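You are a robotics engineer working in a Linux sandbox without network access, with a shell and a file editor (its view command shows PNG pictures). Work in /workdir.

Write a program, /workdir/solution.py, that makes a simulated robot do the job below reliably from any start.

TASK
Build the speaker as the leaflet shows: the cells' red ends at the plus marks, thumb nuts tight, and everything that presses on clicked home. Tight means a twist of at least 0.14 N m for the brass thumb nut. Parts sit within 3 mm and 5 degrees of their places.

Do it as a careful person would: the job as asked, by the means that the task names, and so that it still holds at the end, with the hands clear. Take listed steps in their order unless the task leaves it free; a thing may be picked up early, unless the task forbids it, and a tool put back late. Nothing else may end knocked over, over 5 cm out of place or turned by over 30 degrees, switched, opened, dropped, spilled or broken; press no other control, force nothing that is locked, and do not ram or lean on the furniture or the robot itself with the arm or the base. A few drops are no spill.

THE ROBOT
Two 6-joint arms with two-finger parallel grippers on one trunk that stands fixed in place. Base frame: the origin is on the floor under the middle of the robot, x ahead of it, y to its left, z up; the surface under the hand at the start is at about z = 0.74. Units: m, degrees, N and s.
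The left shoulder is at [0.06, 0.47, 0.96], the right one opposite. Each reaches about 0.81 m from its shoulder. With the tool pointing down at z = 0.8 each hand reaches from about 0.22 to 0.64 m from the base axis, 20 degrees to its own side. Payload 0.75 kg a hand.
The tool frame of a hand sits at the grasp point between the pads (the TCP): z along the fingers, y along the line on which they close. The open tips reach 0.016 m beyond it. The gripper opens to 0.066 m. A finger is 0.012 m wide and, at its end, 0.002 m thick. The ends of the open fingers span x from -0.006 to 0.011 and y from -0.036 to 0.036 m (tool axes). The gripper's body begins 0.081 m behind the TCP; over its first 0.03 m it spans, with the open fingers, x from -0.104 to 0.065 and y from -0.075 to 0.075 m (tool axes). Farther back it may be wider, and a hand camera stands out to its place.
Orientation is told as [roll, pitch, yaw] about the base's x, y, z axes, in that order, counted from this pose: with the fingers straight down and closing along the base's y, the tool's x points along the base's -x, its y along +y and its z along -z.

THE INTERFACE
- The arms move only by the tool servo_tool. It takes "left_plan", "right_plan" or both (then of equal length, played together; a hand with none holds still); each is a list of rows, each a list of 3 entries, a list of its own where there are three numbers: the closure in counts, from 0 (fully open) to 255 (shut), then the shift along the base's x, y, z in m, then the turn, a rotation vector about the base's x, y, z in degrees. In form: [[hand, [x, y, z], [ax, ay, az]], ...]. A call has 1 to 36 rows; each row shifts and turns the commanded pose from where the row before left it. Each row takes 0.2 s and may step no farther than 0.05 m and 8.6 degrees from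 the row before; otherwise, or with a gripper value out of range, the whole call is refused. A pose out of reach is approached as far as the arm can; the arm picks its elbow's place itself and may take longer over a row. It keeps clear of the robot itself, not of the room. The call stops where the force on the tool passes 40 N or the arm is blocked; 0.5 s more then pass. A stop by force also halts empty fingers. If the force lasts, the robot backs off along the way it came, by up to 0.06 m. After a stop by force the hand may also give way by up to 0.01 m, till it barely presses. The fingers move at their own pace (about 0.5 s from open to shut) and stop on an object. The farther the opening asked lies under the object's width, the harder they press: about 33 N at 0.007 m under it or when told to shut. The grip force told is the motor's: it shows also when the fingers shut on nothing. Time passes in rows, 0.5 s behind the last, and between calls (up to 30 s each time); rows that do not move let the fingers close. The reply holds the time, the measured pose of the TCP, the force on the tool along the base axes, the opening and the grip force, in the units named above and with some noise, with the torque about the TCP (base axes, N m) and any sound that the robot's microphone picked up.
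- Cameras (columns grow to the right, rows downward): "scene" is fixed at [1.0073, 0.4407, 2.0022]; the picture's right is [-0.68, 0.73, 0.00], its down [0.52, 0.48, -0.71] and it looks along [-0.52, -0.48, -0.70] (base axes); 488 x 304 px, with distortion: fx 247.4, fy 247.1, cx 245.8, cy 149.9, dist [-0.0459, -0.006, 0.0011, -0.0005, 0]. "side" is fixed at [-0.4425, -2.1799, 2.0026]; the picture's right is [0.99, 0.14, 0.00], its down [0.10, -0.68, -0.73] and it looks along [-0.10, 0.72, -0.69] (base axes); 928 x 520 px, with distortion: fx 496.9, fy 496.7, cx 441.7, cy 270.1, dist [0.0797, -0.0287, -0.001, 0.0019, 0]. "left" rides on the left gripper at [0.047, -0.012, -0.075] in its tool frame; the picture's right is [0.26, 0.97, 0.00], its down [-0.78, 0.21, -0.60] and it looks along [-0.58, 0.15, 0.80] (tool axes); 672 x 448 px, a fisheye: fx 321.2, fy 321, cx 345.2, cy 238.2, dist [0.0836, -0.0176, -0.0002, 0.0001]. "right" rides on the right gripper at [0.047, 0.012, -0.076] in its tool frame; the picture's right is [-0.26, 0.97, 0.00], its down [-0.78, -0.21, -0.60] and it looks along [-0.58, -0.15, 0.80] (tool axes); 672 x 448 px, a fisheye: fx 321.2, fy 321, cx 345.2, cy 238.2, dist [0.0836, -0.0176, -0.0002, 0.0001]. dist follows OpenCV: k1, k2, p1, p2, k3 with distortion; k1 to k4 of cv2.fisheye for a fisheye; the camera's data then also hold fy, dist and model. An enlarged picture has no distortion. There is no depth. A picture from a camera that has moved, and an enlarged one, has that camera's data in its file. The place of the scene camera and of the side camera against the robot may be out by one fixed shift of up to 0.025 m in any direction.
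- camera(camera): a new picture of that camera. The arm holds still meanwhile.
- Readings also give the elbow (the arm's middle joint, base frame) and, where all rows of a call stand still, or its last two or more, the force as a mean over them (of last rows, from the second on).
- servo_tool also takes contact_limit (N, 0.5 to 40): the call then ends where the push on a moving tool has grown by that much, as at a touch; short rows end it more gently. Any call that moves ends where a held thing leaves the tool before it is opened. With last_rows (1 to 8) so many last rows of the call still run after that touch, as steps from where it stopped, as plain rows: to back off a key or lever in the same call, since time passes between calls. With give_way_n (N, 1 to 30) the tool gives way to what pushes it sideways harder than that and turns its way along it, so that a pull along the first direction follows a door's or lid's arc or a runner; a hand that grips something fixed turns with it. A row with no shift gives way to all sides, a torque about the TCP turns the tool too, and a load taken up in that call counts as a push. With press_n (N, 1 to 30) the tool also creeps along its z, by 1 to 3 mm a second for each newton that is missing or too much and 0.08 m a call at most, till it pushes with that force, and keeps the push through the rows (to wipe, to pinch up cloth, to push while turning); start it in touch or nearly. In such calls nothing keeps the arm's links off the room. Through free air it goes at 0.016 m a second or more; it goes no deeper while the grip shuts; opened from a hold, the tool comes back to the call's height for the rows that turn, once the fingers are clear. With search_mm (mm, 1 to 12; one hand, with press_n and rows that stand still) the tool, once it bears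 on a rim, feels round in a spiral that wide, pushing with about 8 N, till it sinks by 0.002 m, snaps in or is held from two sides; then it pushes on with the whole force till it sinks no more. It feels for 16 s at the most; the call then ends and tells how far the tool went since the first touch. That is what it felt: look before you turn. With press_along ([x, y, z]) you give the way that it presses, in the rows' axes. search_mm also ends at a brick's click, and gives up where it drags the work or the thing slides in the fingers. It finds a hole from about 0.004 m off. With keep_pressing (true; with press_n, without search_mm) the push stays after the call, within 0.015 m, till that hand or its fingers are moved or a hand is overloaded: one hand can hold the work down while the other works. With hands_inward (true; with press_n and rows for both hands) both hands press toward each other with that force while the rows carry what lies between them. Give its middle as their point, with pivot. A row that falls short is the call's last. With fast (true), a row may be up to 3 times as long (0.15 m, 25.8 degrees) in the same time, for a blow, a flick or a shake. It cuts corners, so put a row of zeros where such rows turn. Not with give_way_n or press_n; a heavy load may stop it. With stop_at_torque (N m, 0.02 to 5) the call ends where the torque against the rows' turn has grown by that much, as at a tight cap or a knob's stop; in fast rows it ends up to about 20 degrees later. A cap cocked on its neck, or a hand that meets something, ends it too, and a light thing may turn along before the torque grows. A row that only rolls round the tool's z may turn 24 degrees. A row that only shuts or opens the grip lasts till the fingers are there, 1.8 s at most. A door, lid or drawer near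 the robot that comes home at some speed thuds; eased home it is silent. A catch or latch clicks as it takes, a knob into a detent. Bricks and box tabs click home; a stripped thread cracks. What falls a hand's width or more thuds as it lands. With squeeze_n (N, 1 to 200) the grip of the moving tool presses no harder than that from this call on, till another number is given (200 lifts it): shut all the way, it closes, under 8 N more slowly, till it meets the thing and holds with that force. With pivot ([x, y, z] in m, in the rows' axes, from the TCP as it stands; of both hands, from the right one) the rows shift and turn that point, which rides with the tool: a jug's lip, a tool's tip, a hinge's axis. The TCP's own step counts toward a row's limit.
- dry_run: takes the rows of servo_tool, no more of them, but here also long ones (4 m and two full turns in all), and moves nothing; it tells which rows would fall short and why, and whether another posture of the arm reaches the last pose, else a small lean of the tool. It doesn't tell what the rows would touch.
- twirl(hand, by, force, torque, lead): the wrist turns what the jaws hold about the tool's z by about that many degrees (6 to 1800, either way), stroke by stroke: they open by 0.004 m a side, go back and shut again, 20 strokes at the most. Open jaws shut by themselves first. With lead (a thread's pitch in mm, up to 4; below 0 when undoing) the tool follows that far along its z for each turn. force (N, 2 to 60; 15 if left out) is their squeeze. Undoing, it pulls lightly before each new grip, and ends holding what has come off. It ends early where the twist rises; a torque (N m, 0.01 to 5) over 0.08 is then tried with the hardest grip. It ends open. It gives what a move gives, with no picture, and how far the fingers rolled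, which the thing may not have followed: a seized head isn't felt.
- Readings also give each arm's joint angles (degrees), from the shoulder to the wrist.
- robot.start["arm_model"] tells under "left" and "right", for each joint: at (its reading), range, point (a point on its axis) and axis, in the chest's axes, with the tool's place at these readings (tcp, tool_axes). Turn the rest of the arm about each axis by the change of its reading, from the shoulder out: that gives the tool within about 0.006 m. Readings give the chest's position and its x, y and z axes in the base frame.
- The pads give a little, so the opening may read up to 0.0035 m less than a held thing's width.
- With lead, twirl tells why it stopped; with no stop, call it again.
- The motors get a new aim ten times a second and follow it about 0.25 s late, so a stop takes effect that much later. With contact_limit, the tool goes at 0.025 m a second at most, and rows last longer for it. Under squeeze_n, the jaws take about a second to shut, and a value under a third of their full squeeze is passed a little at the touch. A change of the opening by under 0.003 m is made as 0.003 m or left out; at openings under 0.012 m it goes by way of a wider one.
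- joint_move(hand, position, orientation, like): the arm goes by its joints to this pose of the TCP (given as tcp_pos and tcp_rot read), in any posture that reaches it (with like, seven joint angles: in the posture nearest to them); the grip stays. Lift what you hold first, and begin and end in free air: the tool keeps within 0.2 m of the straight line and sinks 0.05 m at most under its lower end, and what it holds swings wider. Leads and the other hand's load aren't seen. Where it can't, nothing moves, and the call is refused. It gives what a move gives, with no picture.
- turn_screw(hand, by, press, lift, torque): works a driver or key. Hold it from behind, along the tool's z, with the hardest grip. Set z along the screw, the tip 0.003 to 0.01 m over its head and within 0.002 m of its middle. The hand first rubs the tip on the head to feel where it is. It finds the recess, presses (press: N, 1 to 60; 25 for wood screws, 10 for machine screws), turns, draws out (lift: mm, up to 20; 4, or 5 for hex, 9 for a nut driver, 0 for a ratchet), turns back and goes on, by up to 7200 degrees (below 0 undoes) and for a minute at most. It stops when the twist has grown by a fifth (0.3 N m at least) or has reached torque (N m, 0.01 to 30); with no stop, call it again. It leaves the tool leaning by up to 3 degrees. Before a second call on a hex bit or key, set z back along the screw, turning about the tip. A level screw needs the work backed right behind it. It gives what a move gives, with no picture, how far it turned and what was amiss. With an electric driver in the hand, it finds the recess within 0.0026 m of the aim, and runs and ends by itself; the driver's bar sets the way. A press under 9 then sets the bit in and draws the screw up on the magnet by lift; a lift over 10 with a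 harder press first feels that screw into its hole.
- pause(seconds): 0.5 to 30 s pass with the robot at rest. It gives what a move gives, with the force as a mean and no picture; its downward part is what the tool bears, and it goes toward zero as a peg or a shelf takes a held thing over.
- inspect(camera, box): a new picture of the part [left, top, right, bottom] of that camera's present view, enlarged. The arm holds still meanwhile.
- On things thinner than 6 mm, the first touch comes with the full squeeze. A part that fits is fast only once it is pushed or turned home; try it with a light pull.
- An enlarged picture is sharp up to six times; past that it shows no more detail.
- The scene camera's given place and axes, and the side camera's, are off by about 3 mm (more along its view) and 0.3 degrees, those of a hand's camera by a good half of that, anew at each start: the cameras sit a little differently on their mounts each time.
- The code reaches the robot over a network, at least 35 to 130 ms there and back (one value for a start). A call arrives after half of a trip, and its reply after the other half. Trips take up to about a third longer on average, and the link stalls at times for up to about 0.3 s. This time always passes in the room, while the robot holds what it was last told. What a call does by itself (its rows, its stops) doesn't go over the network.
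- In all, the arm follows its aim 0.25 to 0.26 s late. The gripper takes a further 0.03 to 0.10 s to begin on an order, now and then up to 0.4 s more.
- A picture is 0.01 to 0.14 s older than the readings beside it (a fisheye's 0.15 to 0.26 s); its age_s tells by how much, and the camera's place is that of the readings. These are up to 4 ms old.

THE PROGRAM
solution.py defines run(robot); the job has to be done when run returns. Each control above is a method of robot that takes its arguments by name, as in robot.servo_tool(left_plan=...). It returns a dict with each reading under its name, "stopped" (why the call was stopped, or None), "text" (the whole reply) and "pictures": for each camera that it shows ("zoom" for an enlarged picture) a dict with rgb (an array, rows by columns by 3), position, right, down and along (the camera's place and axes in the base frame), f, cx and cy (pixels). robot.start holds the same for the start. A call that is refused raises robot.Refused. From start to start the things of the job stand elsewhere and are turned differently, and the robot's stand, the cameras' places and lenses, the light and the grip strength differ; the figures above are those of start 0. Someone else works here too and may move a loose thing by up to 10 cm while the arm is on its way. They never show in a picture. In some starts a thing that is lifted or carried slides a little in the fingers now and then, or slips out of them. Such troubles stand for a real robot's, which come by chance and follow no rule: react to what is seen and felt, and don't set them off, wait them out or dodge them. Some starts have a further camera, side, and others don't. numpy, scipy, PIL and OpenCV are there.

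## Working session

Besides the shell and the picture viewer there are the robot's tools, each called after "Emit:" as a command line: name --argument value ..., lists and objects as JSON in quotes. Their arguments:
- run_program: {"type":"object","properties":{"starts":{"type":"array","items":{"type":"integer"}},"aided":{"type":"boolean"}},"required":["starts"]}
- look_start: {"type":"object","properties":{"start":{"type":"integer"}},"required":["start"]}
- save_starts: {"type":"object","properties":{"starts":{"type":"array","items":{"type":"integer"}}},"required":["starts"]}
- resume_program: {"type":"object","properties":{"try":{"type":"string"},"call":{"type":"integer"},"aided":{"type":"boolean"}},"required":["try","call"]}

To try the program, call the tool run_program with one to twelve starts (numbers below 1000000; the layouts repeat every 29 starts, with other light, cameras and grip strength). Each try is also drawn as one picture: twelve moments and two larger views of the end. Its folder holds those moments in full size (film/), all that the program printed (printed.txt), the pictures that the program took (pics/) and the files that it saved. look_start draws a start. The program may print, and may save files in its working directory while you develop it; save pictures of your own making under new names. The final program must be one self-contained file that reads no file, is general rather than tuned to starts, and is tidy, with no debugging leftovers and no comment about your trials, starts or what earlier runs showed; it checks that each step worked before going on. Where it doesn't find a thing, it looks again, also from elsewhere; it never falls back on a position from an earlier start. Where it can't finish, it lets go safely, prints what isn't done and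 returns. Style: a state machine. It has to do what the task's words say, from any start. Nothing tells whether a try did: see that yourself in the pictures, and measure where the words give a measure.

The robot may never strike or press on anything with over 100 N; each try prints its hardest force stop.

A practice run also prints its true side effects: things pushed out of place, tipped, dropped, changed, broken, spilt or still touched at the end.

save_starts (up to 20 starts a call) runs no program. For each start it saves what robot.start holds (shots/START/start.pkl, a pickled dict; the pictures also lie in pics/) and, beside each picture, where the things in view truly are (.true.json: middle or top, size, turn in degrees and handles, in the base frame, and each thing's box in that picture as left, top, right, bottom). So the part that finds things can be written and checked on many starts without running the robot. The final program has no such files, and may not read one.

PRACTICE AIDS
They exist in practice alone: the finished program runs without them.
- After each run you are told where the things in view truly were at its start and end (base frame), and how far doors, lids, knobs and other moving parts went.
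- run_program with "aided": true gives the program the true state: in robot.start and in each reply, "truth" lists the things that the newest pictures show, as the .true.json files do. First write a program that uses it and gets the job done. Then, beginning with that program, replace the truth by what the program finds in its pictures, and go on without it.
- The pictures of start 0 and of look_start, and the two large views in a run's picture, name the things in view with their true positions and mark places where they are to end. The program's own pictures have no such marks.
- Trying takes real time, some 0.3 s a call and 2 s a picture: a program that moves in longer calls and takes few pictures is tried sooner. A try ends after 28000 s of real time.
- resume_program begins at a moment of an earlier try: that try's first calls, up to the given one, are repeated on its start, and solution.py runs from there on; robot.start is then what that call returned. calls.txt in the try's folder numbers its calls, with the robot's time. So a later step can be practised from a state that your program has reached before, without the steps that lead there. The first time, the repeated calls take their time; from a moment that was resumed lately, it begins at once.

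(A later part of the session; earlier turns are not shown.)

```bash
cd /workdir; cat src/h_job.py
```

```text
# ---------------------------------------------------------------- the job

MOST_STATES, MOST_TRIES, MOST_TROUBLES = 400, 6, 30
PRESS_FORCES = (5, 9, 13, 17, 21, 25)
PATCH = (0.10, 0.16)
PUSH_FORCES = (12, 18, 23, 27, 30, 33)
MOST_STROKES, WRIST_SWING = 12, 160 * DEG
NUT_TWIST, WRIST_FRICTION = 0.14, 0.05


class Job:
    """The state machine: each state does its work, checks it, and returns the name of the next."""

    def __init__(self, robot):
        self.robot = robot
        self.arms = {side: Arm(robot, side) for side in ("left", "right")}
        self.left, self.right = self.arms.values()
        self.left.partner, self.right.partner = self.right, self.left
        self.eyes = {arm: Eye(arm) for arm in self.arms.values()}
        self.bench = Bench()
        self.arm = self.left
        self.step = self.item = self.spot = self.target = None
        self.state = "prepare"
        self.troubles = self.drags = 0
        self.doubted = False

    def run(self):
        for _ in range(MOST_STATES):
            if self.state == "finish":
                break
            self.advance()
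        self.finish()

    def advance(self):
        try:
            self.state = getattr(self, self.state)()
        except (Trouble, self.robot.Refused) as trouble:
            print(f"{self.state}: {trouble}")
            self.troubles += 1
            self.state = "recover" if self.troubles < MOST_TROUBLES else "finish"

    # ------------------------------------------------------------ helpers

    @property
    def eye(self):
        return self.eyes[self.arm]

    def park(self, arm):
        goal = tool_pose((0.35, 0.93 * arm.shoulder[1], 0.99), 0.0)
        if arm.miss(goal)[0] > 0.03:
            arm.travel(goal)

    def use(self, arm):
        self.park(arm.partner)
        self.arm = arm

    def view_of(self, centre, extent, distance, swing=0.0, lean=0.0):
        """Goes to look at a region from above."""
        self.arm.travel(self.eye.lookout(centre, distance, swing * DEG, lean * DEG))
        return self.eye.look(around(centre, *extent))

    def view_patch(self, centre, extent=PATCH, distance=0.28, heading=0.0):
        return self.view_of(centre, extent, distance, heading - self.arm.bearing(centre) / DEG)

    def first_sight(self, shape, region, level, turns, wanted=1):
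        """Finds things of a shape in a wide region, looking from several places if need be."""
        for offset, swing in (((0, 0), 0), ((-0.08, 0), 30), ((0.08, 0), -30), ((0, 0.1), 0), ((0, -0.1), 0)):
            centre = np.array([*np.add(region, offset), level])
            view = self.view_patch(centre, (0.2, 0.27), 0.38, swing)
            found = [seen for seen in discover(view, shape, centre, (0.17, 0.2), turns) if seen.score > 0.45]
            if found:
                return found
        raise Trouble(f"the {shape.name} is nowhere to be seen")

    def study(self, shape, guess, level, angles=SURVEY_ANGLES):
        """Looks at a level thing from several sides and calibrates the arm by it; gives its pose and the views."""
        name, views = f"{shape.name} {len(self.eye.landmarks)}", []
        for distance, swing, lean in angles:
            view = self.view_of(carry(guess, shape.middle), np.ptp(carry(guess, shape.corners), axis=0)[:2] / 2 + 0.03, distance, swing, lean)
            centre = np.r_[guess[:2, 3], level]
            turns = yaw_of(guess) + np.arange(-8, 9, 2) * DEG * (shape.round_about is None)
            found = discover(view, shape, centre, (0.04, 0.04), np.unique(turns), 2)
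            if found and found[0].score > 0.45:
                self.eye.note(name, found[0], level, shape.round_about is not None)
                views.append((view, found[0].pose))
                guess = self.eye.calibrate()[name]
        if len(views) < 2:
            raise Trouble(f"the {shape.name} does not show clearly")
        return guess, views

    # ------------------------------------------------------------ getting to know the table

    def prepare(self):
        for arm in sorted(self.arms.values(), key=lambda arm: arm.pose[2, 3]):
            self.park(arm)
        for eye in self.eyes.values():
            eye.learn_mount()
        return "survey"

    def survey(self):
        """Calibrates each arm by a big part in its tray and by the shell, which also ties the two together."""
        bench, angles = self.bench, ((0.3, 0, 0), *SURVEY_ANGLES)
        shells, facing = [], 0.0
        for arm, part, region in ((self.left, PANEL, PANEL_REGION), (self.right, GRILLE, GRILLE_REGION)):
            self.use(arm)
            found = self.first_sight(part.shape, region, part.rest, np.arange(-115, -64, 3) * DEG if part is PANEL else [0.0])
            self.study(part.shape, levelled(found[0].pose), part.rest, angles)
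            guess = shells[0] if shells else self.first_sight(SHELL, SHELL_REGION, TABLE_Z, np.arange(0, 180, 3) * DEG)[0].pose
            shell, views = self.study(SHELL, levelled(guess), TABLE_Z, angles)
            shells.append(shell)
            facing += sum(bench.faces_right_way(view, pose) for view, pose in views)
        self.tie_arms(*shells)
        places = {arm: eye.calibrate() for arm, eye in self.eyes.items()}
        (panel, bench.shell), (grille, _) = (list(places[arm].values())[-2:] for arm in (self.left, self.right))
        if facing < 0:
            bench.shell = bench.shell @ frame(about_z(np.pi))
        bench.enter(Item(PANEL, panel, 1.0))
        bench.trays["left"] = frame(about_z(yaw_of(panel) + np.pi / 2), (*panel[:2, 3], TABLE_Z)) @ shift(x=-0.095)
        bench.trays["right"] = shift(*grille[:2, 3], TABLE_Z)
        self.place_right_tray()
        return "take_stock"

    def tie_arms(self, left_shell, right_shell):
        """Turns each arm about its shoulder till both see the shell in one place."""
        columns = [np.r_[1.0, np.cross(UP, shell[:3, 3] - arm.shoulder)[:2]] * sign
                   for arm, shell, sign in ((self.left, left_shell, 1), (self.right, right_shell, -1))]
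        weights = 1 / np.array([0.4 * DEG, 2 * MM, 2 * MM])
        turns = np.linalg.lstsq(np.r_[np.transpose(columns) * weights[:, None], np.eye(2) / (2 * DEG)],
                                np.r_[gap(right_shell, left_shell)[2:5] * weights, 0, 0], rcond=None)[0]
        for arm, angle in zip((self.left, self.right), turns):
            arm.errors[0] += angle * arm.axes[0, 2]

    def place_right_tray(self):
        """The right tray lies under the two grilles."""
        self.use(self.right)
        centre = self.bench.trays["right"][:3, 3]
        view = self.view_patch(centre, (0.11, 0.2), 0.3)
        self.bench.take_in(view, centre, (0.1, 0.19), (GRILLE, DRIVER))
        grilles = sorted((item.pose[:2, 3] for item in self.bench.stock if item.part is GRILLE), key=lambda place: place[1])
        if len(grilles) == 2:
            across = grilles[1] - grilles[0]
            yaw = np.clip(np.arctan2(-across[0], across[1]), -12 * DEG, 12 * DEG)
            self.bench.trays["right"] = frame(about_z(yaw), (*np.mean(grilles, axis=0), TABLE_Z)) @ shift(x=-0.02)

    def take_stock(self):
        """Looks over the trays and between them for the loose parts, and for the table's edge."""
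        bench = self.bench
        for side in ("right", "left"):
            self.use(self.arms[side])
            parts = [part for part in bench.wanted(side) if part is not PANEL]
            views = [(self.view_patch(centre), centre) for owner, centre in bench.patches()[0] if owner == side]
            for view, centre in views:
                bench.take_in(view, centre, PATCH, parts)
            for view, centre in views:
                bench.take_in(view, centre, PATCH, [part for part in parts if part.topples and part is not NUT and bench.lacking(part) > 0], True)
        near = np.array([bench.trays["left"][0, 3] - 0.21, bench.trays["left"][1, 3] - 0.25, TABLE_Z])
        bench.find_table_edge(self.view_of(near, (0.09, 0.17), 0.3))
        return "shift_shell"

    def search(self):
        """Looks over the table again for the part that is next: where it last was, then outward from its tray,
        and each time from another side."""
        bench, part = self.bench, self.step.part
        near, far = bench.patches()
        home = bench.trays[part.home][:3, 3]
        last = [(self.arm.side, self.item.middle)] if self.item and self.item.part is part else []
        near.sort(key=lambda patch: np.linalg.norm(patch[1] - home))
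        far.sort(key=lambda patch: np.linalg.norm(patch[1] - home))
        for k, (side, centre) in enumerate(last + near[:4] + far[:5] + near[4:] + far[5:]):
            self.use(self.arms[side])
            centre = np.r_[centre[:2], TRAY_Z]
            extra = 0.1 * (part is PANEL) + 0.03 * (k < len(last))
            extent = np.maximum(PATCH, 0.13 * (k < len(last)))
            view = self.view_patch(centre, np.add(PATCH, extra), 0.28 + extra, (0, 25, -25)[self.step.tries % 3])
            over_speaker = flat_distance(SHELL, bench.shell[None], centre[None, None])[0] < 0.08
            for rise in (0.0, (PANEL_TOP - 4) * MM)[:1 + (bench.closed and over_speaker)]:
                for lying in (False, True)[:1 + part.topples]:
                    if not any(item.part is part and item.score > SURE for item in bench.stock):
                        bench.take_in(view, centre, extent, [part], lying, rise)
            if any(item.part is part and item.score > (SURE if k < 4 else 0.0) for item in bench.stock):
                break
        return "choose"

    def find_speaker(self):
        """Finds the shell again, also if it has been moved."""
        bench = self.bench
        centre = carry(bench.shell, SHELL.middle)
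        for extent, distance, swing in ((0.025, 0.27, 0), (0.11, 0.36, 20), (0.11, 0.36, -30)):
            view = self.view_of(centre, np.ptp(carry(bench.shell, SHELL.corners), axis=0)[:2] / 2 + extent, distance, swing)
            seen = bench.sight_speaker(view, 5)
            if seen.score < FOUND:
                seat = shift(z=PANEL_SEAT * MM * bench.closed)
                turns = yaw_of(bench.shell) + np.arange(-45, 46, 3) * DEG
                found = discover(view, PANEL.shape if bench.closed else SHELL, (bench.shell @ seat)[:3, 3], (0.12, 0.12), turns)
                if found and found[0].score > seen.score:
                    seen = found[0]
                    seen.pose = seen.pose @ inverse(seat)
            if seen.score > 0.45:
                bench.shell = frame(about_z(yaw_of(seen.pose)), (*seen.pose[:2, 3], TABLE_Z))
                return seen.pose
        raise Trouble("the shell does not show clearly")

    def shift_shell(self):
        """Slides the shell by its wall to where both hands reach it well."""
        bench = self.bench
        goal = bench.best_place(self.left, self.right)
        now, best = shell_trouble(np.array([bench.shell, goal]), self.left, self.right, bench.table_edge)
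        plan = now > max(best + 0.008, 0) and self.drags < 7 and plan_drag(
            [self.left, self.right], bench.shell, goal, bench.obstacles(), bench.table_edge)
        if not plan:
            return "settle_in"
        self.drags += 1
        arm, grip, poses = plan
        self.use(arm)
        arm.set_opening(0.02)
        arm.travel(arm.within_reach(shift(z=HOVER + 0.02) @ bench.shell @ grip))
        seen = bench.sight_speaker(self.eye.look(around(carry(bench.shell, grip[:3, 3]), 0.09, 0.09)), 5)
        if seen.score > 0.45 and np.abs(gap(seen.pose, bench.shell)[3:]).max() < 0.015:
            self.hover_over(seen.pose @ grip, 0.024)
            self.close_on(seen.pose @ grip, 2.8 * MM)
            height = (arm.pose @ inverse(grip))[2, 3] - TABLE_Z
            free = arm.move(*(shift(z=height) @ poses[1:] @ grip), pace=0.015, rests=3)
            bench.shell = frame(about_z(yaw_of(arm.pose @ inverse(grip))), (*(arm.pose @ inverse(grip))[:2, 3], TABLE_Z))
            arm.require(free, arm.pose, np.inf)
            self.let_go(0.02)
        self.find_speaker()
        return "shift_shell"

    def settle_in(self):
        """Calibrates both arms once more, from close by, where the work is done."""
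        shells = {}
        for arm in (self.right, self.left):
            self.use(arm)
            shells[arm] = self.study(SHELL, self.bench.shell, TABLE_Z, CLOSE_ANGLES)[0]
        self.tie_arms(shells[self.left], shells[self.right])
        self.eyes[self.right].calibrate()
        self.bench.shell = list(self.eye.calibrate().values())[-1]
        return "choose"

    # ------------------------------------------------------------ handling

    def hover_over(self, tool, depth):
        arm, above = self.arm, shift(z=depth) @ tool
        arm.require(arm.move(above, pace=0.015), above, 0.012)
        arm.settle(above, 0.8 * MM)

    def close_on(self, tool, width):
        """Goes down round a thing from just above it, and shuts the fingers on it."""
        arm = self.arm
        left = arm.glide(tool, 0.006)
        if left > 3.5 * MM:
            raise Trouble("the fingers came down on something")
        if arm.lift > TOUCH_FORCE or left > 1 * MM:
            arm.bear_down(0)
        else:
            arm.settle(tool, 1.0 * MM, 2)
        self.shut_on(width)

    def shut_on(self, width):
        self.arm.set_opening(0)
        if not -4.5 * MM < self.arm.opening - width < 2 * MM:
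            raise Trouble("the fingers did not shut on the part")

    def let_go(self, width, part=None):
        """Opens the fingers and lifts them, to where the camera has the part in view."""
        arm = self.arm
        arm.set_opening(width)
        arm.load = None
        above = self.peek_pose(part, arm.pose, HOVER) if part else arm.within_reach(shift(z=HOVER) @ arm.pose)
        arm.require(arm.move(shift(z=0.022) @ arm.pose, above, pace=0.015, rests=3 * bool(part)), above, np.inf)

    def choose(self):
        """Takes the leaflet's next step, and plans which hand does it and how."""
        bench = self.bench
        self.step = step = next((step for step in bench.steps if not step.done), None)
        if step is None or step.tries >= MOST_TRIES:
            return "finish"
        step.tries += 1
        items = [item for item in bench.stock if item.part is step.part]
        if not items:
            return "search"
        items = [item for item in items if item.score > SURE] or items
        cost, grip, picked, arm, self.item, self.spot = plan_handling(bench, self.arms.values(), items, bench.shell @ step.seat)
        if cost > HOPELESS:
            for item in items:
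                bench.strike(item)
            raise Trouble(f"no hand can take the {step.part.name} to its place")
        self.item.pose, arm.grip = picked, grip
        self.use(arm)
        return "pick"

    def pick(self):
        """Comes closer to the part look by look, the last from just above it, and takes it."""
        arm, item, part = self.arm, self.item, self.item.part
        arm.set_opening(jaw_width(part))
        depth = carry(item.pose, part.shape.corners)[:, 2].max() - carry(item.pose @ arm.grip, FINGER_POINTS)[:, 2].min() + 4 * MM
        across, close = 5, False
        for _ in range(4):
            before = item.pose
            if close:
                self.hover_over(item.pose @ arm.grip, depth)
            else:
                arm.travel(self.peek_pose(part, item.pose @ arm.grip, max(HOVER, depth + 0.015)))
            view = self.eye.look(carry(item.pose, part.shape.corners + np.sign(part.shape.corners - part.shape.middle) * 0.015))
            seen = pinpoint(view, item.shape, item.pose, item.spread(across), self.bench.loose(item))
            if seen.score < (0.3 if close else 0.45):
                self.bench.strike(item)
                return "search"
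            moved = np.linalg.norm(carry(before, part.spot) - carry(seen.pose, part.spot))
            if close and moved < 3 * MM:
                break
            item.pose, across, close = seen.pose, 2, moved < 5 * MM or across == 2
        tool = item.pose @ arm.grip
        self.close_on(tool, part.width)
        self.bench.stock.remove(item)
        arm.grip = inverse(item.pose) @ arm.pose
        arm.grip, arm.load = arm.grip @ shift(y=carry(inverse(arm.grip), part.spot)[1]), part
        above = arm.within_reach(shift(z=HOVER) @ tool)
        arm.require(arm.move(shift(z=0.015) @ tool, above, pace=0.012, rests=0), above, np.inf)
        return "place" if self.spot is None else "set_down"

    def peek_pose(self, part, tool, height, aside=None):
        """Above a tool pose, and a little aside so that the camera sees past the fingers and the part."""
        if aside is None:
            aside = -unit(tool[:3, 0] * (1, 1, 0)) * min(part.shape.size[:2].min() / 2, 0.045)
        for share in (1.0, 0.8, 0.5, 0.0):
            pose = shift(*(aside * share + UP * height)) @ tool
            if self.arm.strain(pose) < 0.9:
                break
        return self.arm.within_reach(pose)

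    def holds(self, part):
        return self.arm.closure == 255 and -4.5 * MM < self.arm.opening - part.width < 2.5 * MM

    def look_past_part(self, points):
        """A view of these points and of the held part, by which it corrects the grip."""
        arm, part = self.arm, self.step.part
        if not self.holds(part):
            raise Trouble(f"the {part.name} has left the fingers")
        corners = carry(arm.pose @ inverse(arm.grip), np.clip(part.shape.corners, part.spot - 0.09, part.spot + 0.09))
        view = self.eye.look(np.r_[corners, points])
        view.covers.pop()
        spread = np.array([1.0 * DEG, 3 * DEG, 0.7 * DEG, 2 * MM, 0.4 * MM, 1.5 * MM])
        seen = pinpoint(view, part.shape, arm.pose @ inverse(arm.grip), spread, pivot=arm.pose @ shift(z=0.012))
        if seen.score > 0.35:
            arm.grip = inverse(seen.pose) @ arm.pose
        view.covers.append((part.shape, arm.pose @ inverse(arm.grip)))
        return view

    def set_down(self):
        """Leaves the part where the other hand reaches it."""
        arm, bench, part = self.arm, self.bench, self.step.part
        target = best_spin(arm, part, self.spot, arm.grip, bench.loose() + bench.built(), part.width + 0.006)[1]
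        arm.travel(self.peek_pose(part, target @ arm.grip, HOVER))
        seen = bench.sight_speaker(self.look_past_part(around(target[:3, 3], 0.055, 0.055)), 4, target[:3, 3])
        if seen.score > 0.45 and target[2, 3] > TRAY_Z:
            target = seen.pose @ inverse(bench.shell) @ target
        above = shift(z=0.012) @ target @ arm.grip
        arm.require(arm.move(above, pace=0.015), above, 0.012)
        arm.settle(above, 1.5 * MM)
        arm.glide(shift(z=-4 * MM) @ target @ arm.grip)
        arm.bear_down(0)
        self.item.pose = frame(target[:3, :3], (*(arm.pose @ inverse(arm.grip))[:2, 3], self.spot[2, 3]))
        self.let_go(jaw_width(part))
        bench.stock.append(self.item)
        return "choose"

    def place(self):
        """Brings the part over its seat by what the camera shows of both."""
        arm, bench, step, part = self.arm, self.bench, self.step, self.step.part
        seat = inverse(bench.shell) @ best_spin(arm, part, bench.shell @ step.seat, arm.grip, bench.built(), part.width + 0.006)[1]
        half = 0.05 + min(part.shape.size[1] / 2, 0.03)
        for k, across in enumerate((4, 1.0)[:1 if part is PANEL else 2]):
            tool, spot = bench.shell @ seat @ arm.grip, carry(bench.shell @ seat, part.spot * (1, 1, 0))
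            aside = bench.shell[:3, 0] * 0.085 if part is PANEL else None
            arm.travel(shift(z=part.entry + 0.01) @ tool if k else self.peek_pose(part, tool, part.entry + 0.028, aside))
            view = self.look_past_part(around(spot, half, half))
            seen = bench.sight_speaker(view, across, spot)
            if seen.score > 0.55 and seen.shown > (0.3 if k else 0.2):
                bench.shell = seen.pose
            elif not k and not self.doubted:
                self.doubted = True
                raise Trouble(f"the seat of the {part.name} does not show clearly")
            if step.peg and not k:
                foot = bench.shell @ shift(*seat[:2, 3], PANEL_TOP * MM)
                others = [thing for thing in bench.built()[1:] if np.linalg.norm((thing[1] - foot)[:2, 3]) > 5 * MM]
                peg = pinpoint(view, step.peg, foot, leeway(0.2, 0.1, 0.8, 0.3), others, good=0.0)
                if peg.score > 0.5:
                    seat[:2, 3] = (inverse(bench.shell) @ peg.pose)[:2, 3]
        self.target, self.doubted = bench.shell @ seat, False
        return "insert"

    def insert(self):
        """Lowers the part; where it comes down on a rim, lifts it and tries a little to the side."""
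        arm, part = self.arm, self.step.part
        arm.heard.clear()
        for offset in np.r_[np.zeros((1, 3)), ring_points(1.5 * MM, 0, 6)[[0, 3, 1, 4, 2, 5]]]:
            tool = shift(*offset) @ self.target @ arm.grip
            above = shift(z=part.entry + 3.5 * MM) @ tool
            arm.require(arm.move(above, pace=0.015), above, 0.012)
            arm.settle(above, 0.5 * MM, 8)
            say('   above', gap(arm.pose, above) / np.repeat([DEG, MM], 3))
            arm.glide(shift(z=-4 * MM) @ tool, 0.003)
            say('   left %.1f' % (self.height_left() / MM), 'miss', gap(arm.pose @ inverse(arm.grip), self.target) / np.repeat([DEG, MM], 3))
            if "snap" in arm.heard or self.height_left() < part.entry - 2.5 * MM or not self.holds(part):
                return "press"
        raise Trouble(f"the {part.name} does not go in")

    def height_left(self):
        """How far the held part still stands above its seat."""
        return (self.arm.pose @ inverse(self.arm.grip) - self.target)[2, 3]

    def press_till_click(self, forces):
        arm = self.arm
        for force in forces:
            if "snap" in arm.heard or (arm.load and not self.holds(arm.load)) or not arm.bear_down(force):
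                break
            say('   left %.1f' % (self.height_left() / MM))
        arm.bear_down(0)
        self.step.fast |= self.step.part.clicks and "snap" in arm.heard

    def press(self):
        part = self.step.part
        self.press_till_click(PRESS_FORCES if part.clicks else PRESS_FORCES[:1])
        self.let_go(min(part.width + 0.009, OPEN_WIDTH), part)
        return "check"

    def sight_seated(self, across):
        """Looks at the step's seat; gives the sighting of the part there, and how far it lies off the seat."""
        bench, step, part = self.bench, self.step, self.step.part
        seat = bench.shell @ step.seat
        centre = carry(seat, part.shape.middle)
        view = self.eye.look(around(centre, *np.ptp(carry(seat, part.shape.corners), axis=0) / 2 + (0.035, 0.035, 0)))
        view.covers.append((part.shape, seat))
        speaker = bench.sight_speaker(view, across, centre)
        if speaker.score > 0.5:
            bench.shell = speaker.pose
        view.covers.pop()
        seat = bench.shell @ step.seat
        seen = pinpoint(view, part.shape, seat, leeway(3, 2, 2, 4), bench.built())
        say('   off seat', gap(seen.pose, seat) / np.repeat([DEG, MM], 3))
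        return seen, gap(seen.pose, seat)

    def check(self):
        """Makes sure that the part sits in its place and is fast; takes it again if it lies askew."""
        bench, step, part = self.bench, self.step, self.step.part
        for swing in (None, 0, 40, -40)[part is PANEL:]:
            if swing is not None:
                centre = carry(bench.shell @ step.seat, part.shape.middle)
                self.arm.travel(self.eye.lookout(centre, 0.27 if part is PANEL else 0.18, swing * DEG))
            seen, off = self.sight_seated(3)
            if seen.score > 0.45 or step.fast:
                break
        centred = np.hypot(*off[3:5]) < 2.5 * MM and np.linalg.norm(off[:3]) < (2.5 if part is PANEL else 6) * DEG
        if step.fast or (seen.score > 0.45 and centred and part in (BOARD, PANEL, DRIVER) and off[5] < 2.2 * MM):
            step.done = True
            return "choose"
        self.item.pose, self.target = seen.pose, seen.pose
        if seen.score <= 0.45:
            self.find_speaker()
            return "search"
        if centred and (part.clicks or part is NUT):
            return "screw" if part is NUT else "push"
        bench.stock.append(self.item)
        return "choose"

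    def push(self):
        """Presses a part that has not clicked once more, with the fingertips on its top."""
        arm, step, part = self.arm, self.step, self.step.part
        step.tries += 1
        if step.tries > MOST_TRIES:
            return "finish"
        top = carry(self.target, (*part.spot[:2], part.top))
        tool = grip_pose(top, heading_of(arm.pose), np.arccos(min(-arm.pose[2, 2], 1.0)))
        arm.set_opening(part.width - 6 * MM)
        above = shift(z=8 * MM) @ tool
        arm.require(arm.move(above, pace=0.015), above, 0.012)
        arm.settle(above, 0.8 * MM)
        arm.heard.clear()
        arm.glide(shift(z=-4 * MM) @ tool, 0.003)
        self.press_till_click(PUSH_FORCES)
        arm.move(shift(z=8 * MM) @ arm.pose, rests=0)
        self.let_go(jaw_width(part), part)
        return "check"

    def screw(self):
        """Turns the nut down, stroke by stroke, till it feels tight."""
        arm, step = self.arm, self.step
        step.tries += 1
        if step.tries > MOST_TRIES:
            return "finish"
        arm.find_roll_axis()
        for stroke in range(MOST_STROKES):
            arm.set_opening(jaw_width(NUT))
            arm.require(arm.roll(arm.twist - WRIST_SWING, rests=2), arm.pose, np.inf)
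            seen, off = self.sight_seated(3)
            if seen.score < 0.4:
                raise Trouble("the thumb nut does not show on its stud")
            tool = grip_pose(carry(seen.pose, NUT.spot + (0, 0, 1 * MM)), heading_of(arm.pose), 0.0, 0.7 * MM)
            astray = (arm.pose - tool)[:3, 3]
            say('   astray', astray / MM)
            if np.hypot(*astray[:2]) > 1.6 * MM or not -1.3 * MM < astray[2] < 2.2 * MM:
                self.hover_over(tool, 4 * MM if stroke else 13 * MM)
                self.close_on(tool, NUT.width)
            else:
                self.shut_on(NUT.width)
            if not arm.roll(arm.twist + WRIST_SWING, (23 if off[5] > 1.5 * MM else 12) * DEG, stop_at_torque=0.12):
                step.fast = off[5] < 2.2 * MM and self.feels_tight()
                break
        self.let_go(jaw_width(NUT), NUT)
        return "check"

    def feels_tight(self):
        """Twists on a little at a time; tells whether the nut bore well more than the twist asked for."""
        arm, torques = self.arm, [0.0, 0.0]
        for _ in range(7):
            if arm.twist < -170 * DEG or not self.holds(NUT) or torques[-2] > 1.4 * NUT_TWIST:
                break
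            arm.roll(2.5 * DEG, rests=3)
            torques = sorted([*torques, arm.torque - WRIST_FRICTION])
        say('   torques', np.array(torques))
        return torques[-2] > 1.15 * NUT_TWIST

    # ------------------------------------------------------------ when things go wrong, and the end

    def recover(self):
        """Gets the hand clear, finds the speaker again and goes on from there."""
        arm, bench = self.arm, self.bench
        lost = arm.load and not self.holds(arm.load)
        if lost:
            self.item.pose, arm.load = arm.pose @ inverse(arm.grip), None
        if not arm.load:
            arm.set_opening(min(max(arm.opening + 0.006 * (arm.closure == 255), 0.012), OPEN_WIDTH))
        arm.move(arm.within_reach(shift(z=np.clip(TRAVEL_Z - arm.pose[2, 3], 0, HOVER)) @ arm.pose), pace=0.015)
        if bench.table_edge is None:
            return "take_stock" if bench.trays else "survey"
        if lost:
            return "check" if np.linalg.norm((self.item.pose - bench.shell @ self.step.seat)[:2, 3]) < 0.03 else "search"
        self.find_speaker()
        if self.step is None:
            return "shift_shell"
        if not arm.load:
            return "choose"
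        self.step.tries += 1
        return "finish" if self.step.tries > MOST_TRIES else "place" if self.spot is None else "set_down"

    def finish(self):
        """Puts down what a hand still holds, takes the hands away, and tells how far the job got."""
        arm = self.arm
        try:
            if arm.load and self.holds(arm.load):
                tool = self.item.pose @ arm.grip
                arm.travel(arm.within_reach(shift(z=0.02) @ tool))
                arm.glide(tool)
                arm.bear_down(0)
                self.let_go(jaw_width(arm.load))
            for arm in (arm, arm.partner):
                self.park(arm)
        except (Trouble, self.robot.Refused) as trouble:
            print(f"finish: {trouble}")
        missing = [step.part.name for step in self.bench.steps if not step.done]
        print("Not done: " + ", ".join(missing) if missing else "The speaker is built.")


def run(robot):
    Job(robot).run()
```

```bash
cd /workdir; cat src/a_geom.py src/b1_shape.py src/b2_kit.py
```

```text
"""Builds the loudspeaker kit with two arms, guided by the hand cameras."""
import copy

import cv2
import numpy as np
from scipy.optimize import least_squares
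from scipy.spatial import ConvexHull
from scipy.spatial.transform import Rotation

MM = 0.001
DEG = np.pi / 180
UP = np.array([0.0, 0.0, 1.0])
TOOL_DOWN = np.diag([-1.0, 1.0, -1.0])


class Trouble(Exception):
    """A step did not work out."""


# ---------------------------------------------------------------- poses

def unit(v):
    v = np.asarray(v, float)
    return v / np.maximum(np.linalg.norm(v, axis=-1, keepdims=True), 1e-12)


def turn(vector):
    return cv2.Rodrigues(np.asarray(vector, float).reshape(3, 1))[0]


def turn_of(matrix):
    return Rotation.from_matrix(matrix[:3, :3]).as_rotvec()


def about_z(angle):
    return turn(UP * angle)


def frame(rotation=None, origin=(0, 0, 0)):
    pose = np.eye(4)
    if rotation is not None:
        pose[:3, :3] = rotation
    pose[:3, 3] = origin
    return pose


def shift(x=0.0, y=0.0, z=0.0):
    return frame(None, (x, y, z))


def inverse(pose):
    return frame(pose[:3, :3].T, -pose[:3, :3].T @ pose[:3, 3])


def carry(pose, points):
    return np.asarray(points, float) @ pose[:3, :3].T + pose[:3, 3]


def nudge(pose, step):
    """Turns (first three) a pose about its origin and shifts it (last three), in the outer axes."""
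    return frame(turn(step[:3]) @ pose[:3, :3], pose[:3, 3] + step[3:])


def gap(pose, other):
    """The step that nudges other onto pose."""
    return np.r_[turn_of(pose[:3, :3] @ other[:3, :3].T), pose[:3, 3] - other[:3, 3]]


def yaw_of(pose):
    return np.arctan2(pose[1, 0] - pose[0, 1], pose[0, 0] + pose[1, 1])


def levelled(pose):
    return frame(about_z(yaw_of(pose)), pose[:3, 3])


def wrap(angle):
    return (angle + np.pi) % (2 * np.pi) - np.pi


def skew(v):
    return np.array([[0, -v[2], v[1]], [v[2], 0, -v[0]], [-v[1], v[0], 0]])


# ---------------------------------------------------------------- shapes

def ring_points(radius, z, count, x=0.0, y=0.0):
    angles = (np.arange(count) + 0.5) * 2 * np.pi / count
    return np.c_[x + radius * np.cos(angles), y + radius * np.sin(angles), np.full(count, z)]


def box_corners(low, high):
    return np.array([(x, y, z) for x in (low[0], high[0]) for y in (low[1], high[1]) for z in (low[2], high[2])], float)


def stroke(start, end, count):
    """Edge samples (place and direction) along a line."""
    start, end = np.array(start, float), np.array(end, float)
    shares = (np.arange(count)[:, None] + 1) / (count + 1)
    return np.c_[start + shares * (end - start), np.tile(unit(end - start), (count, 1))]


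class Shape:
    """What a rigid thing looks like: its edges, the convex blocks that hide what is behind them, and spots of
    known colour. It is described in mm and answers in m."""

    def __init__(self, name, low, high, round_about=None):
        self.name, self.round_about = name, round_about
        self.corners = box_corners(low, high) * MM
        self.middle = self.corners.mean(0)
        self.size = np.ptp(self.corners, axis=0)
        self.lines, self.top_lines, self.lathes, self.blocks, self.hulls, self.spots = [], [], [], [], [], []

    def mark(self, samples, top=True):
        self.lines.append(samples)
        if top:
            self.top_lines.append(samples)

    def outline(self, corners, z, spacing=4.0, top=True):
        for a, b in zip(corners, np.roll(corners, -1, axis=0)):
            self.mark(stroke((*a, z), (*b, z), max(1, int(np.linalg.norm(np.subtract(b, a)) / spacing))), top)

    def rectangle(self, x, y, z, half_x, half_y, spacing=4.0, top=True):
        self.outline(np.array([(-1, -1), (1, -1), (1, 1), (-1, 1)]) * (half_x, half_y) + (x, y), z, spacing, top)

    def circle(self, x, y, z, radius, count, top=True):
        spokes = ring_points(1, 0, count)
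        self.mark(np.c_[spokes * radius + (x, y, z), np.cross(UP, spokes)], top)

    def block(self, points):
        self.hulls.append(np.array(points, float) * MM)
        planes = ConvexHull(np.array(points, float)).equations
        planes = planes[np.unique(planes.round(4), axis=0, return_index=True)[1]]
        self.blocks.append(np.c_[planes[:, :3], (planes[:, 3] + 0.12) * MM])

    def box(self, x, y, half_x, half_y, bottom, top, spacing=None):
        self.block(box_corners((x - half_x, y - half_y, bottom), (x + half_x, y + half_y, top)))
        if spacing:
            self.rectangle(x, y, top, half_x, half_y, spacing)

    def lathe(self, profile, x=0.0, y=0.0, count=24, rotation=np.eye(3)):
        """A turned solid, from the bottom up, as (radius, height, whether a crease shows there)."""
        place = frame(rotation, (x, y, 0))
        self.lathes.append((np.array(profile, float), place, count))
        for (r0, z0, _), (r1, z1, _) in zip(profile, profile[1:]):
            if z1 - z0 > 0.5:
                self.block(carry(place, np.r_[ring_points(r0, z0, 12), ring_points(r1, z1, 12)]))

    def colour(self, tone, points):
        self.spots += [(np.array(point, float) * MM, tone) for point in points]

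    def edges(self, eye):
        """The edges that would show from this place of the shape's frame, if nothing hid them."""
        found = list(self.lines)
        for profile, place, count in self.lathes:
            samples = self.lathe_edges(profile, carry(inverse(place), eye / MM), count)
            found.append(np.c_[carry(place, samples[:, :3]), samples[:, 3:] @ place[:3, :3].T])
        return np.vstack(found) * (MM, MM, MM, 1, 1, 1) if found else np.zeros((0, 6))

    @staticmethod
    def lathe_edges(profile, eye, count):
        spokes = ring_points(1, 0, count)
        closed = np.r_[[(0, profile[0, 1])], profile[:, :2], [(0, profile[-1, 1])]]
        runs = np.diff(closed, axis=0)
        facing = runs[:, 1:] * (spokes @ eye - closed[:-1, :1]) - runs[:, :1] * (eye[2] - closed[:-1, 1:]) > 0
        found = []
        for k, (radius, z, crease) in enumerate(profile):
            shows = facing[k] | facing[k + 1] if crease else facing[k] ^ facing[k + 1]
            found.append(np.c_[spokes * radius + UP * z, np.cross(UP, spokes)][shows])
        for (r0, z0, _), (r1, z1, _) in zip(profile, profile[1:]):
            if z1 - z0 > 2:
                cosine = (r0 + (r1 - r0) / (z1 - z0) * (eye[2] - z0)) / max(np.hypot(eye[0], eye[1]), 1e-6)
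                for side in (-1, 1) if abs(cosine) < 0.95 else ():
                    spoke = about_z(np.arctan2(eye[1], eye[0]) + side * np.arccos(cosine))[:, 0]
                    steps = int(np.clip((z1 - z0) * count / (9 * max(r0, r1)), 1, 16))
                    found.append(stroke(spoke * r0 + UP * z0, spoke * r1 + UP * z1, steps))
        return np.vstack(found)

    def on_its_side(self):
        """The same turned shape, to be sought as it lies with its x axis up."""
        other, eye = copy.copy(self), self.middle + (1.0, 0, 0)
        edges, profile = self.edges(eye), self.lathes[0][0]
        other.top_lines, other.spots = [edges[~self.hides(eye, edges[:, :3])] / (MM, MM, MM, 1, 1, 1)], []
        heights = np.linspace(0, profile[-1, 1], 5)[1:-1]
        other.colour(self.spots[-1][1], [(np.interp(z, profile[:, 1], profile[:, 0]) + 0.2, y, z) for z in heights for y in (-2, 2)])
        return other

    def hides(self, eye, points):
        """Which of these points of its frame lie behind or inside the shape, seen from the eye."""
        hidden = np.zeros(len(points), bool)
        for planes in self.blocks:
            at_eye = planes[:, :3] @ eye + planes[:, 3]
            slope = (points - eye) @ planes[:, :3].T
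            crossing = -at_eye / np.where(np.abs(slope) < 1e-12, 1e-12, slope)
            enters = np.where(slope < 0, crossing, 0).max(1)
            leaves = np.where(slope >= 0, crossing, 1).min(1)
            hidden |= enters < np.minimum(leaves, 1)
        return hidden


# ---------------------------------------------------------------- the kit (mm; x along the speaker, y toward the knob)

TABLE_Z = 0.74
TRAY_Z = TABLE_Z + 4 * MM
WALL_TOP, BOARD_SEAT, PANEL_SEAT = 44.1, 30.5, 45.9
PANEL_TOP = PANEL_SEAT + 4
STEM_SHOULDER = BOARD_SEAT + 20
STUD_PLACES = [(x, y) for x in (-117, 117) for y in (-41, 41)]
STUD_PROFILE = [(2.9, PANEL_SEAT, 0), (2.9, 59.0, 0), (1.95, 60.2, 1)]
STEM_PROFILE = [(4.95, 2.4, 1), (4.95, 20.0, 1), (2.7, 20.0, 0), (2.7, 24.5, 0), (1.4, 26.9, 1)]
SHAFT_PROFILE = [(4.2, 13.2, 1), (4.2, 20.0, 1), (2.7, 20.0, 0), (2.7, 24.5, 0), (1.4, 26.9, 1)]


def turned_shape(name, profile, circles=(), colours=(), count=32):
    """An upright turned part. Circles are (radius, height) on its top, the first being its rim."""
    radius = max(r for r, _, _ in profile)
    shape = Shape(name, (-radius, -radius, profile[0][1]), (radius, radius, profile[-1][1]), round_about=2)
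    shape.lathe(profile, count=count)
    for k, (r, z) in enumerate(circles):
        shape.circle(0, 0, z, r, count if k == 0 else count // 2)
    del shape.lines[:1]
    for tone, r, z in colours:
        shape.colour(tone, ring_points(r, z + 0.2, 6))
    return shape


def add_pins(shape):
    for x in (-42, 42):
        shape.lathe([(2.05, BOARD_SEAT, 0), (2.05, 35.6, 0), (0.8, 38.4, 1)], x, 22, 8)


def shell_shape():
    shape = Shape("shell", (-130, -55, 0), (130, 55, 60))
    shape.box(0, 0, 130, 55, 0, 5.5)
    shape.rectangle(0, 0, WALL_TOP, 130, 55, 6)
    shape.rectangle(0, 0, 2, 130, 55, 8, top=False)
    a, b = 6.75, 1.7
    plus = np.array([(a, -b), (a, b), (b, b), (b, a), (-b, a), (-b, b), (-a, b), (-a, -b), (-b, -b), (-b, -a), (b, -a), (b, -b)])
    for side in (-1, 1):
        shape.box(side * 128.75, 0, 1.25, 55, 0, WALL_TOP)
        shape.box(0, side * 53.75, 130, 1.25, 0, WALL_TOP)
        shape.mark(stroke((side * 127.5, -30, WALL_TOP), (side * 127.5, 30, WALL_TOP), 4), top=False)
        shape.mark(stroke((-100, side * 52.5, WALL_TOP), (100, side * 52.5, WALL_TOP), 10), top=False)
        row = side * 17.55
        shape.outline(plus + (side * 54, row), 5.7)
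        shape.rectangle(-side * 54, row, 5.7, a, b)
        shape.box(0, row, 25, 4.9, 5, 9.2, 7)
        shape.colour("red", [(side * 54 + dx, row, 6) for dx in (-3, 0, 3)])
        for end in (-1, 1):
            for y in (6.4, 28.6):
                shape.box(end * 21, side * y, 3, 1.45, 5, 18.9, 6)
            shape.box(end * 34.5, row, 1, 5, 5, 23.1, 4)
            shape.lathe([(3.8, 6, 0), (3.8, BOARD_SEAT, 1)], end * 42, side * 22, 8)
    for x, y in STUD_PLACES:
        shape.lathe([(7.5, 6, 0), (7.5, PANEL_SEAT, 1)], x, y, 10)
        shape.lathe(STUD_PROFILE, x, y, 10)
    add_pins(shape)
    shape.colour("dark", [(x, y, 45) for x in (-100, -50, 0, 50, 100) for y in (-49, 49)] + [(x, 0, 45) for x in (-122, 122)])
    return shape


def pins_shape():
    shape = Shape("pins", (-46, 18, BOARD_SEAT), (46, 26, 39))
    add_pins(shape)
    return shape


def panel_shape():
    shape = Shape("front panel", (-130, -55, 0), (130, 55, 4))
    shape.box(0, 0, 130, 55, 0, 4, 6)
    shape.rectangle(0, 0, 0, 130, 55, 6, top=False)
    for x, y in STUD_PLACES:
        shape.circle(x, y, 4, 3.6, 12)
    for side in (-1, 1):
        shape.circle(side * 114, 0, 4, 8, 24)
        shape.circle(side * 68, 0, 4, 23.5, 40)
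    for x in (-24, 0, 24):
        shape.circle(x, -20, 4, 6.2, 10)
        for y in (-37.85, -31.25):
            shape.mark(stroke((x - 8, y, 4), (x + 8, y, 4), 4))
    shape.circle(0, 16, 4, 6.2, 10)
    shape.colour("green", [(x, -34.5, 4.2) for x in (-29, -24, -19)])
    shape.colour("orange", [(x, -34.5, 4.2) for x in (19, 24, 29)])
    shape.colour("grey", [(x, y, 4.2) for x in (-95, 95) for y in (-42, 42)] + [(0, 42, 4.2)])
    return shape


def board_shape():
    shape = Shape("amplifier board", (-48, -30, 0), (48, 30, 27))
    shape.box(0, 0, 48, 30, 0, 2.4, 4)
    shape.rectangle(0, 0, 0, 48, 30, 10, top=False)
    for x in (-42, 42):
        shape.circle(x, 22, 2.4, 2.65, 10)
    for x in (-24, 0, 24):
        shape.lathe(STEM_PROFILE, x, -20, 8)
    shape.box(0, 16, 7.85, 7.85, 2.4, 13.2, 4)
    shape.rectangle(0, 16, 2.4, 7.85, 7.85, 5, top=False)
    shape.lathe(SHAFT_PROFILE, 0, 16, 8)
    for y in (-2, 10):
        shape.lathe([(3.85, 2.4, 0), (3.85, 10.8, 1)], 29, y, 10)
    shape.box(-29, 1, 6.9, 6.9, 2.4, 4.6, 4)
    shape.colour("green", [(x, y, 2.6) for x, y in ((-42, -12), (-42, 10), (-25, 22), (25, 24), (42, 8), (42, -22), (-12, -4), (12, -4))])
    shape.colour("blue", [(x, 16 + y, 13.4) for x in (-6, 6) for y in (-6, 6)])
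    return shape


def cell_shape():
    shape = Shape("cell", (-32.5, -9, -9), (32.5, 9, 9), round_about=0)
    shape.lathe([(9, -32.5, 1), (9, 19.5, 1), (9, 32.3, 1)], count=28, rotation=turn((0, np.pi / 2, 0)))
    shape.top_lines += [stroke((x, -6, 7.5), (x, 6, 7.5), 6) for x in (-32.5, 19.5, 32.3)]
    shape.colour("red", [(x, y, 8.4) for x in (23, 28) for y in (-4, 4)])
    shape.colour("blue", [(x, y, 8.4) for x in (-28, -8, 14) for y in (-4, 4)])
    return shape


def tray_shape():
    shape = Shape("tray", (-150, -135, 0), (150, 135, 10))
    shape.rectangle(0, 0, 10, 148, 133, 10)
    return shape


def fingers_shape(opening):
    """Both fingers, in the tool's frame."""
    shape = Shape("fingers", (-10, -42, -10), (13, 42, 17))
    for side in (-1, 1):
        def place(points):
            return (np.array(points, float) + (0, opening / MM / 2, 0)) * (1, side, 1)
        shape.block(place([(x, y, 16.4) for x in (-1.8, 8.7) for y in (0, 1.5)] + [(x, y, -32) for x in (-21, 19) for y in (0, 23.5)]))
        shape.block(place(box_corners((-30, 0, -62), (25, 33, -40))))
        shape.mark(stroke(*place([(8.7, 0, 16.4), (-1.84, 0, 16.4)]), 8))
        shape.mark(stroke(*place([(-1.84, 0.17, 16.4), (-11.7, 3.03, -10.4)]), 12))
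        shape.mark(stroke(*place([(8.7, 0.62, 16.4), (14.22, 12.22, -10.4)]), 12))
    return shape


def cap_shape(name, tone):
    return turned_shape(name, [(7.5, 0, 1), (7.5, 12.7, 0), (6.8, 14.1, 1)], [(7.2, 13.6)], [(tone, 4.5, 14.1)])


def peg_shape(name, profile, lift):
    """What stands out of the panel of a stud, stem or shaft, from the panel's top."""
    profile = [(r, max(z + lift - PANEL_TOP, 0.0), crease) for r, z, crease in profile]
    return turned_shape(name, profile, [profile[-1][:2]], count=20)


SHELL, PINS, TRAY = shell_shape(), pins_shape(), tray_shape()
STUD = peg_shape("stud", STUD_PROFILE, 0)
STEM = peg_shape("stem", STEM_PROFILE, BOARD_SEAT)
SHAFT = peg_shape("shaft", SHAFT_PROFILE, BOARD_SEAT)
FLANGE = turned_shape("flange", [(26, 0, 1), (26, 11.2, 1)], [(26, 11.2), (23, 11.2)], count=40)


class Part:
    """A kind of part and how it is held: the width between the pads, the spot (x, y) between them, how low the
    fingertips go, and the headings of the hand. entry is its way from the first touch to its seat, rest how high it
    lies in its tray, top where the fingertips can press on it, keel the slope of its axis when it has toppled."""

    def __init__(self, shape, home, width, tips, entry, spot=(0, 0), headings=(0,), clicks=True, rest=0, top=None, keel=None):
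        self.shape, self.name, self.home, self.clicks = shape, shape.name, home, clicks
        self.width, self.entry, self.rest = width * MM, entry * MM, TRAY_Z + rest * MM
        self.spot, self.headings = np.array([*spot, tips]) * MM, np.array(headings) * DEG
        self.round = shape.round_about == 2
        self.top = shape.corners[:, 2].max() if top is None else top * MM
        self.topples = keel is not None
        if self.topples:
            profile = shape.lathes[0][0]
            height = (profile[:, 0] * np.cos(keel * DEG) - profile[:, 1] * np.sin(keel * DEG)).max() * MM
            self.side_shape, self.side_pose = shape.on_its_side(), frame(turn((0, (keel - 90) * DEG, 0)), UP * height)
            self.waist = profile[profile[:, 0] > profile[:, 0].max() - 0.1, 1].mean() * MM


CELL = Part(cell_shape(), "left", 18, -4.5, 13, headings=(0, 180), rest=9, top=6.7)
BOARD = Part(board_shape(), "left", 15.7, 4.5, 8.2, (0, 16), (0, 90, 180, 270), clicks=False, rest=9, top=13.2)
PANEL = Part(panel_shape(), "left", 39.2, -2, 14, (-110.4, 0), (90, 270), clicks=False, rest=14)
NUT = Part(turned_shape("thumb nut", [(7, 0, 0), (7, 3, 0), (10.8, 3, 1), (10.8, 13, 1)], [(10.8, 13), (3.3, 13)],
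                        [("yellow", 7.5, 13)]), "left", 21.5, 2.0, 10, clicks=False, keel=0)
DRIVER = Part(turned_shape("driver", [(14.8, 0, 1), (14.8, 10.5, 1), (22.8, 27.8, 0), (26, 27.8, 1), (26, 39, 1)],
                           [(26, 39), (23, 39)], [("dark", 15, 39), *[("not red", r, 39) for r in (24.2, 24.5, 24.8)]], 40),
              "right", 52, 30, 27.8, clicks=False, keel=22)
GRILLE = Part(turned_shape("grille", [(29.6, 0, 1), (29.6, 15.9, 1)], [(29.6, 15.9), (26.35, 15.9)],
                           [("red", 28, 15.9)], 48), "right", 59.2, 4, 11.2)
TWEETER = Part(turned_shape("tweeter", [(7.1, 0, 1), (7.1, 8.3, 0), (10.5, 8.3, 1), (10.5, 18.5, 0), (9.7, 19.5, 0)],
                            [(10.3, 19), (7, 19.5)], [("dark", 8.7, 19.5)]), "right", 21, 10, 8.3, keel=0)
KNOB = Part(turned_shape("volume knob", [(11.5, 0, 1), (11.5, 16.8, 1), (10.7, 17.9, 1)], [(11.1, 17.4)],
                         [("grey", 7, 17.9)]), "right", 23, 5, 7, keel=0)
GREEN_CAP = Part(cap_shape("green cap", "green"), "right", 15, 4, 7, keel=0)
WHITE_CAP = Part(cap_shape("white cap", "pale"), "right", 15, 4, 7, keel=0)
ORANGE_CAP = Part(cap_shape("orange cap", "orange"), "right", 15, 4, 7, keel=0)


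class Step:
    """A part and its seat in the shell's frame; peg is the shape on the panel that it slips over."""

    def __init__(self, part, x, y, z, yaw=0.0, peg=None):
        self.part, self.peg = part, peg
        self.seat = frame(about_z(yaw * DEG), np.array([x, y, z]) * MM)
        self.done, self.fast, self.tries = False, False, 0


def leaflet():
    return ([Step(CELL, 0, 17.5, 19), Step(CELL, 0, -17.5, 19, 180), Step(BOARD, 0, 0, BOARD_SEAT), Step(PANEL, 0, 0, PANEL_SEAT)]
            + [Step(NUT, x, y, PANEL_TOP, peg=STUD) for x, y in STUD_PLACES]
            + [Step(DRIVER, x, 0, PANEL_TOP - 27.8) for x in (-68, 68)]
            + [Step(GRILLE, x, 0, PANEL_TOP, peg=FLANGE) for x in (-68, 68)]
            + [Step(TWEETER, x, 0, PANEL_TOP - 8.3) for x in (-114, 114)]
            + [Step(KNOB, 0, 16, STEM_SHOULDER, peg=SHAFT)]
            + [Step(cap, x, -20, STEM_SHOULDER, peg=STEM) for cap, x in ((GREEN_CAP, -24), (WHITE_CAP, 0), (ORANGE_CAP, 24))])
```

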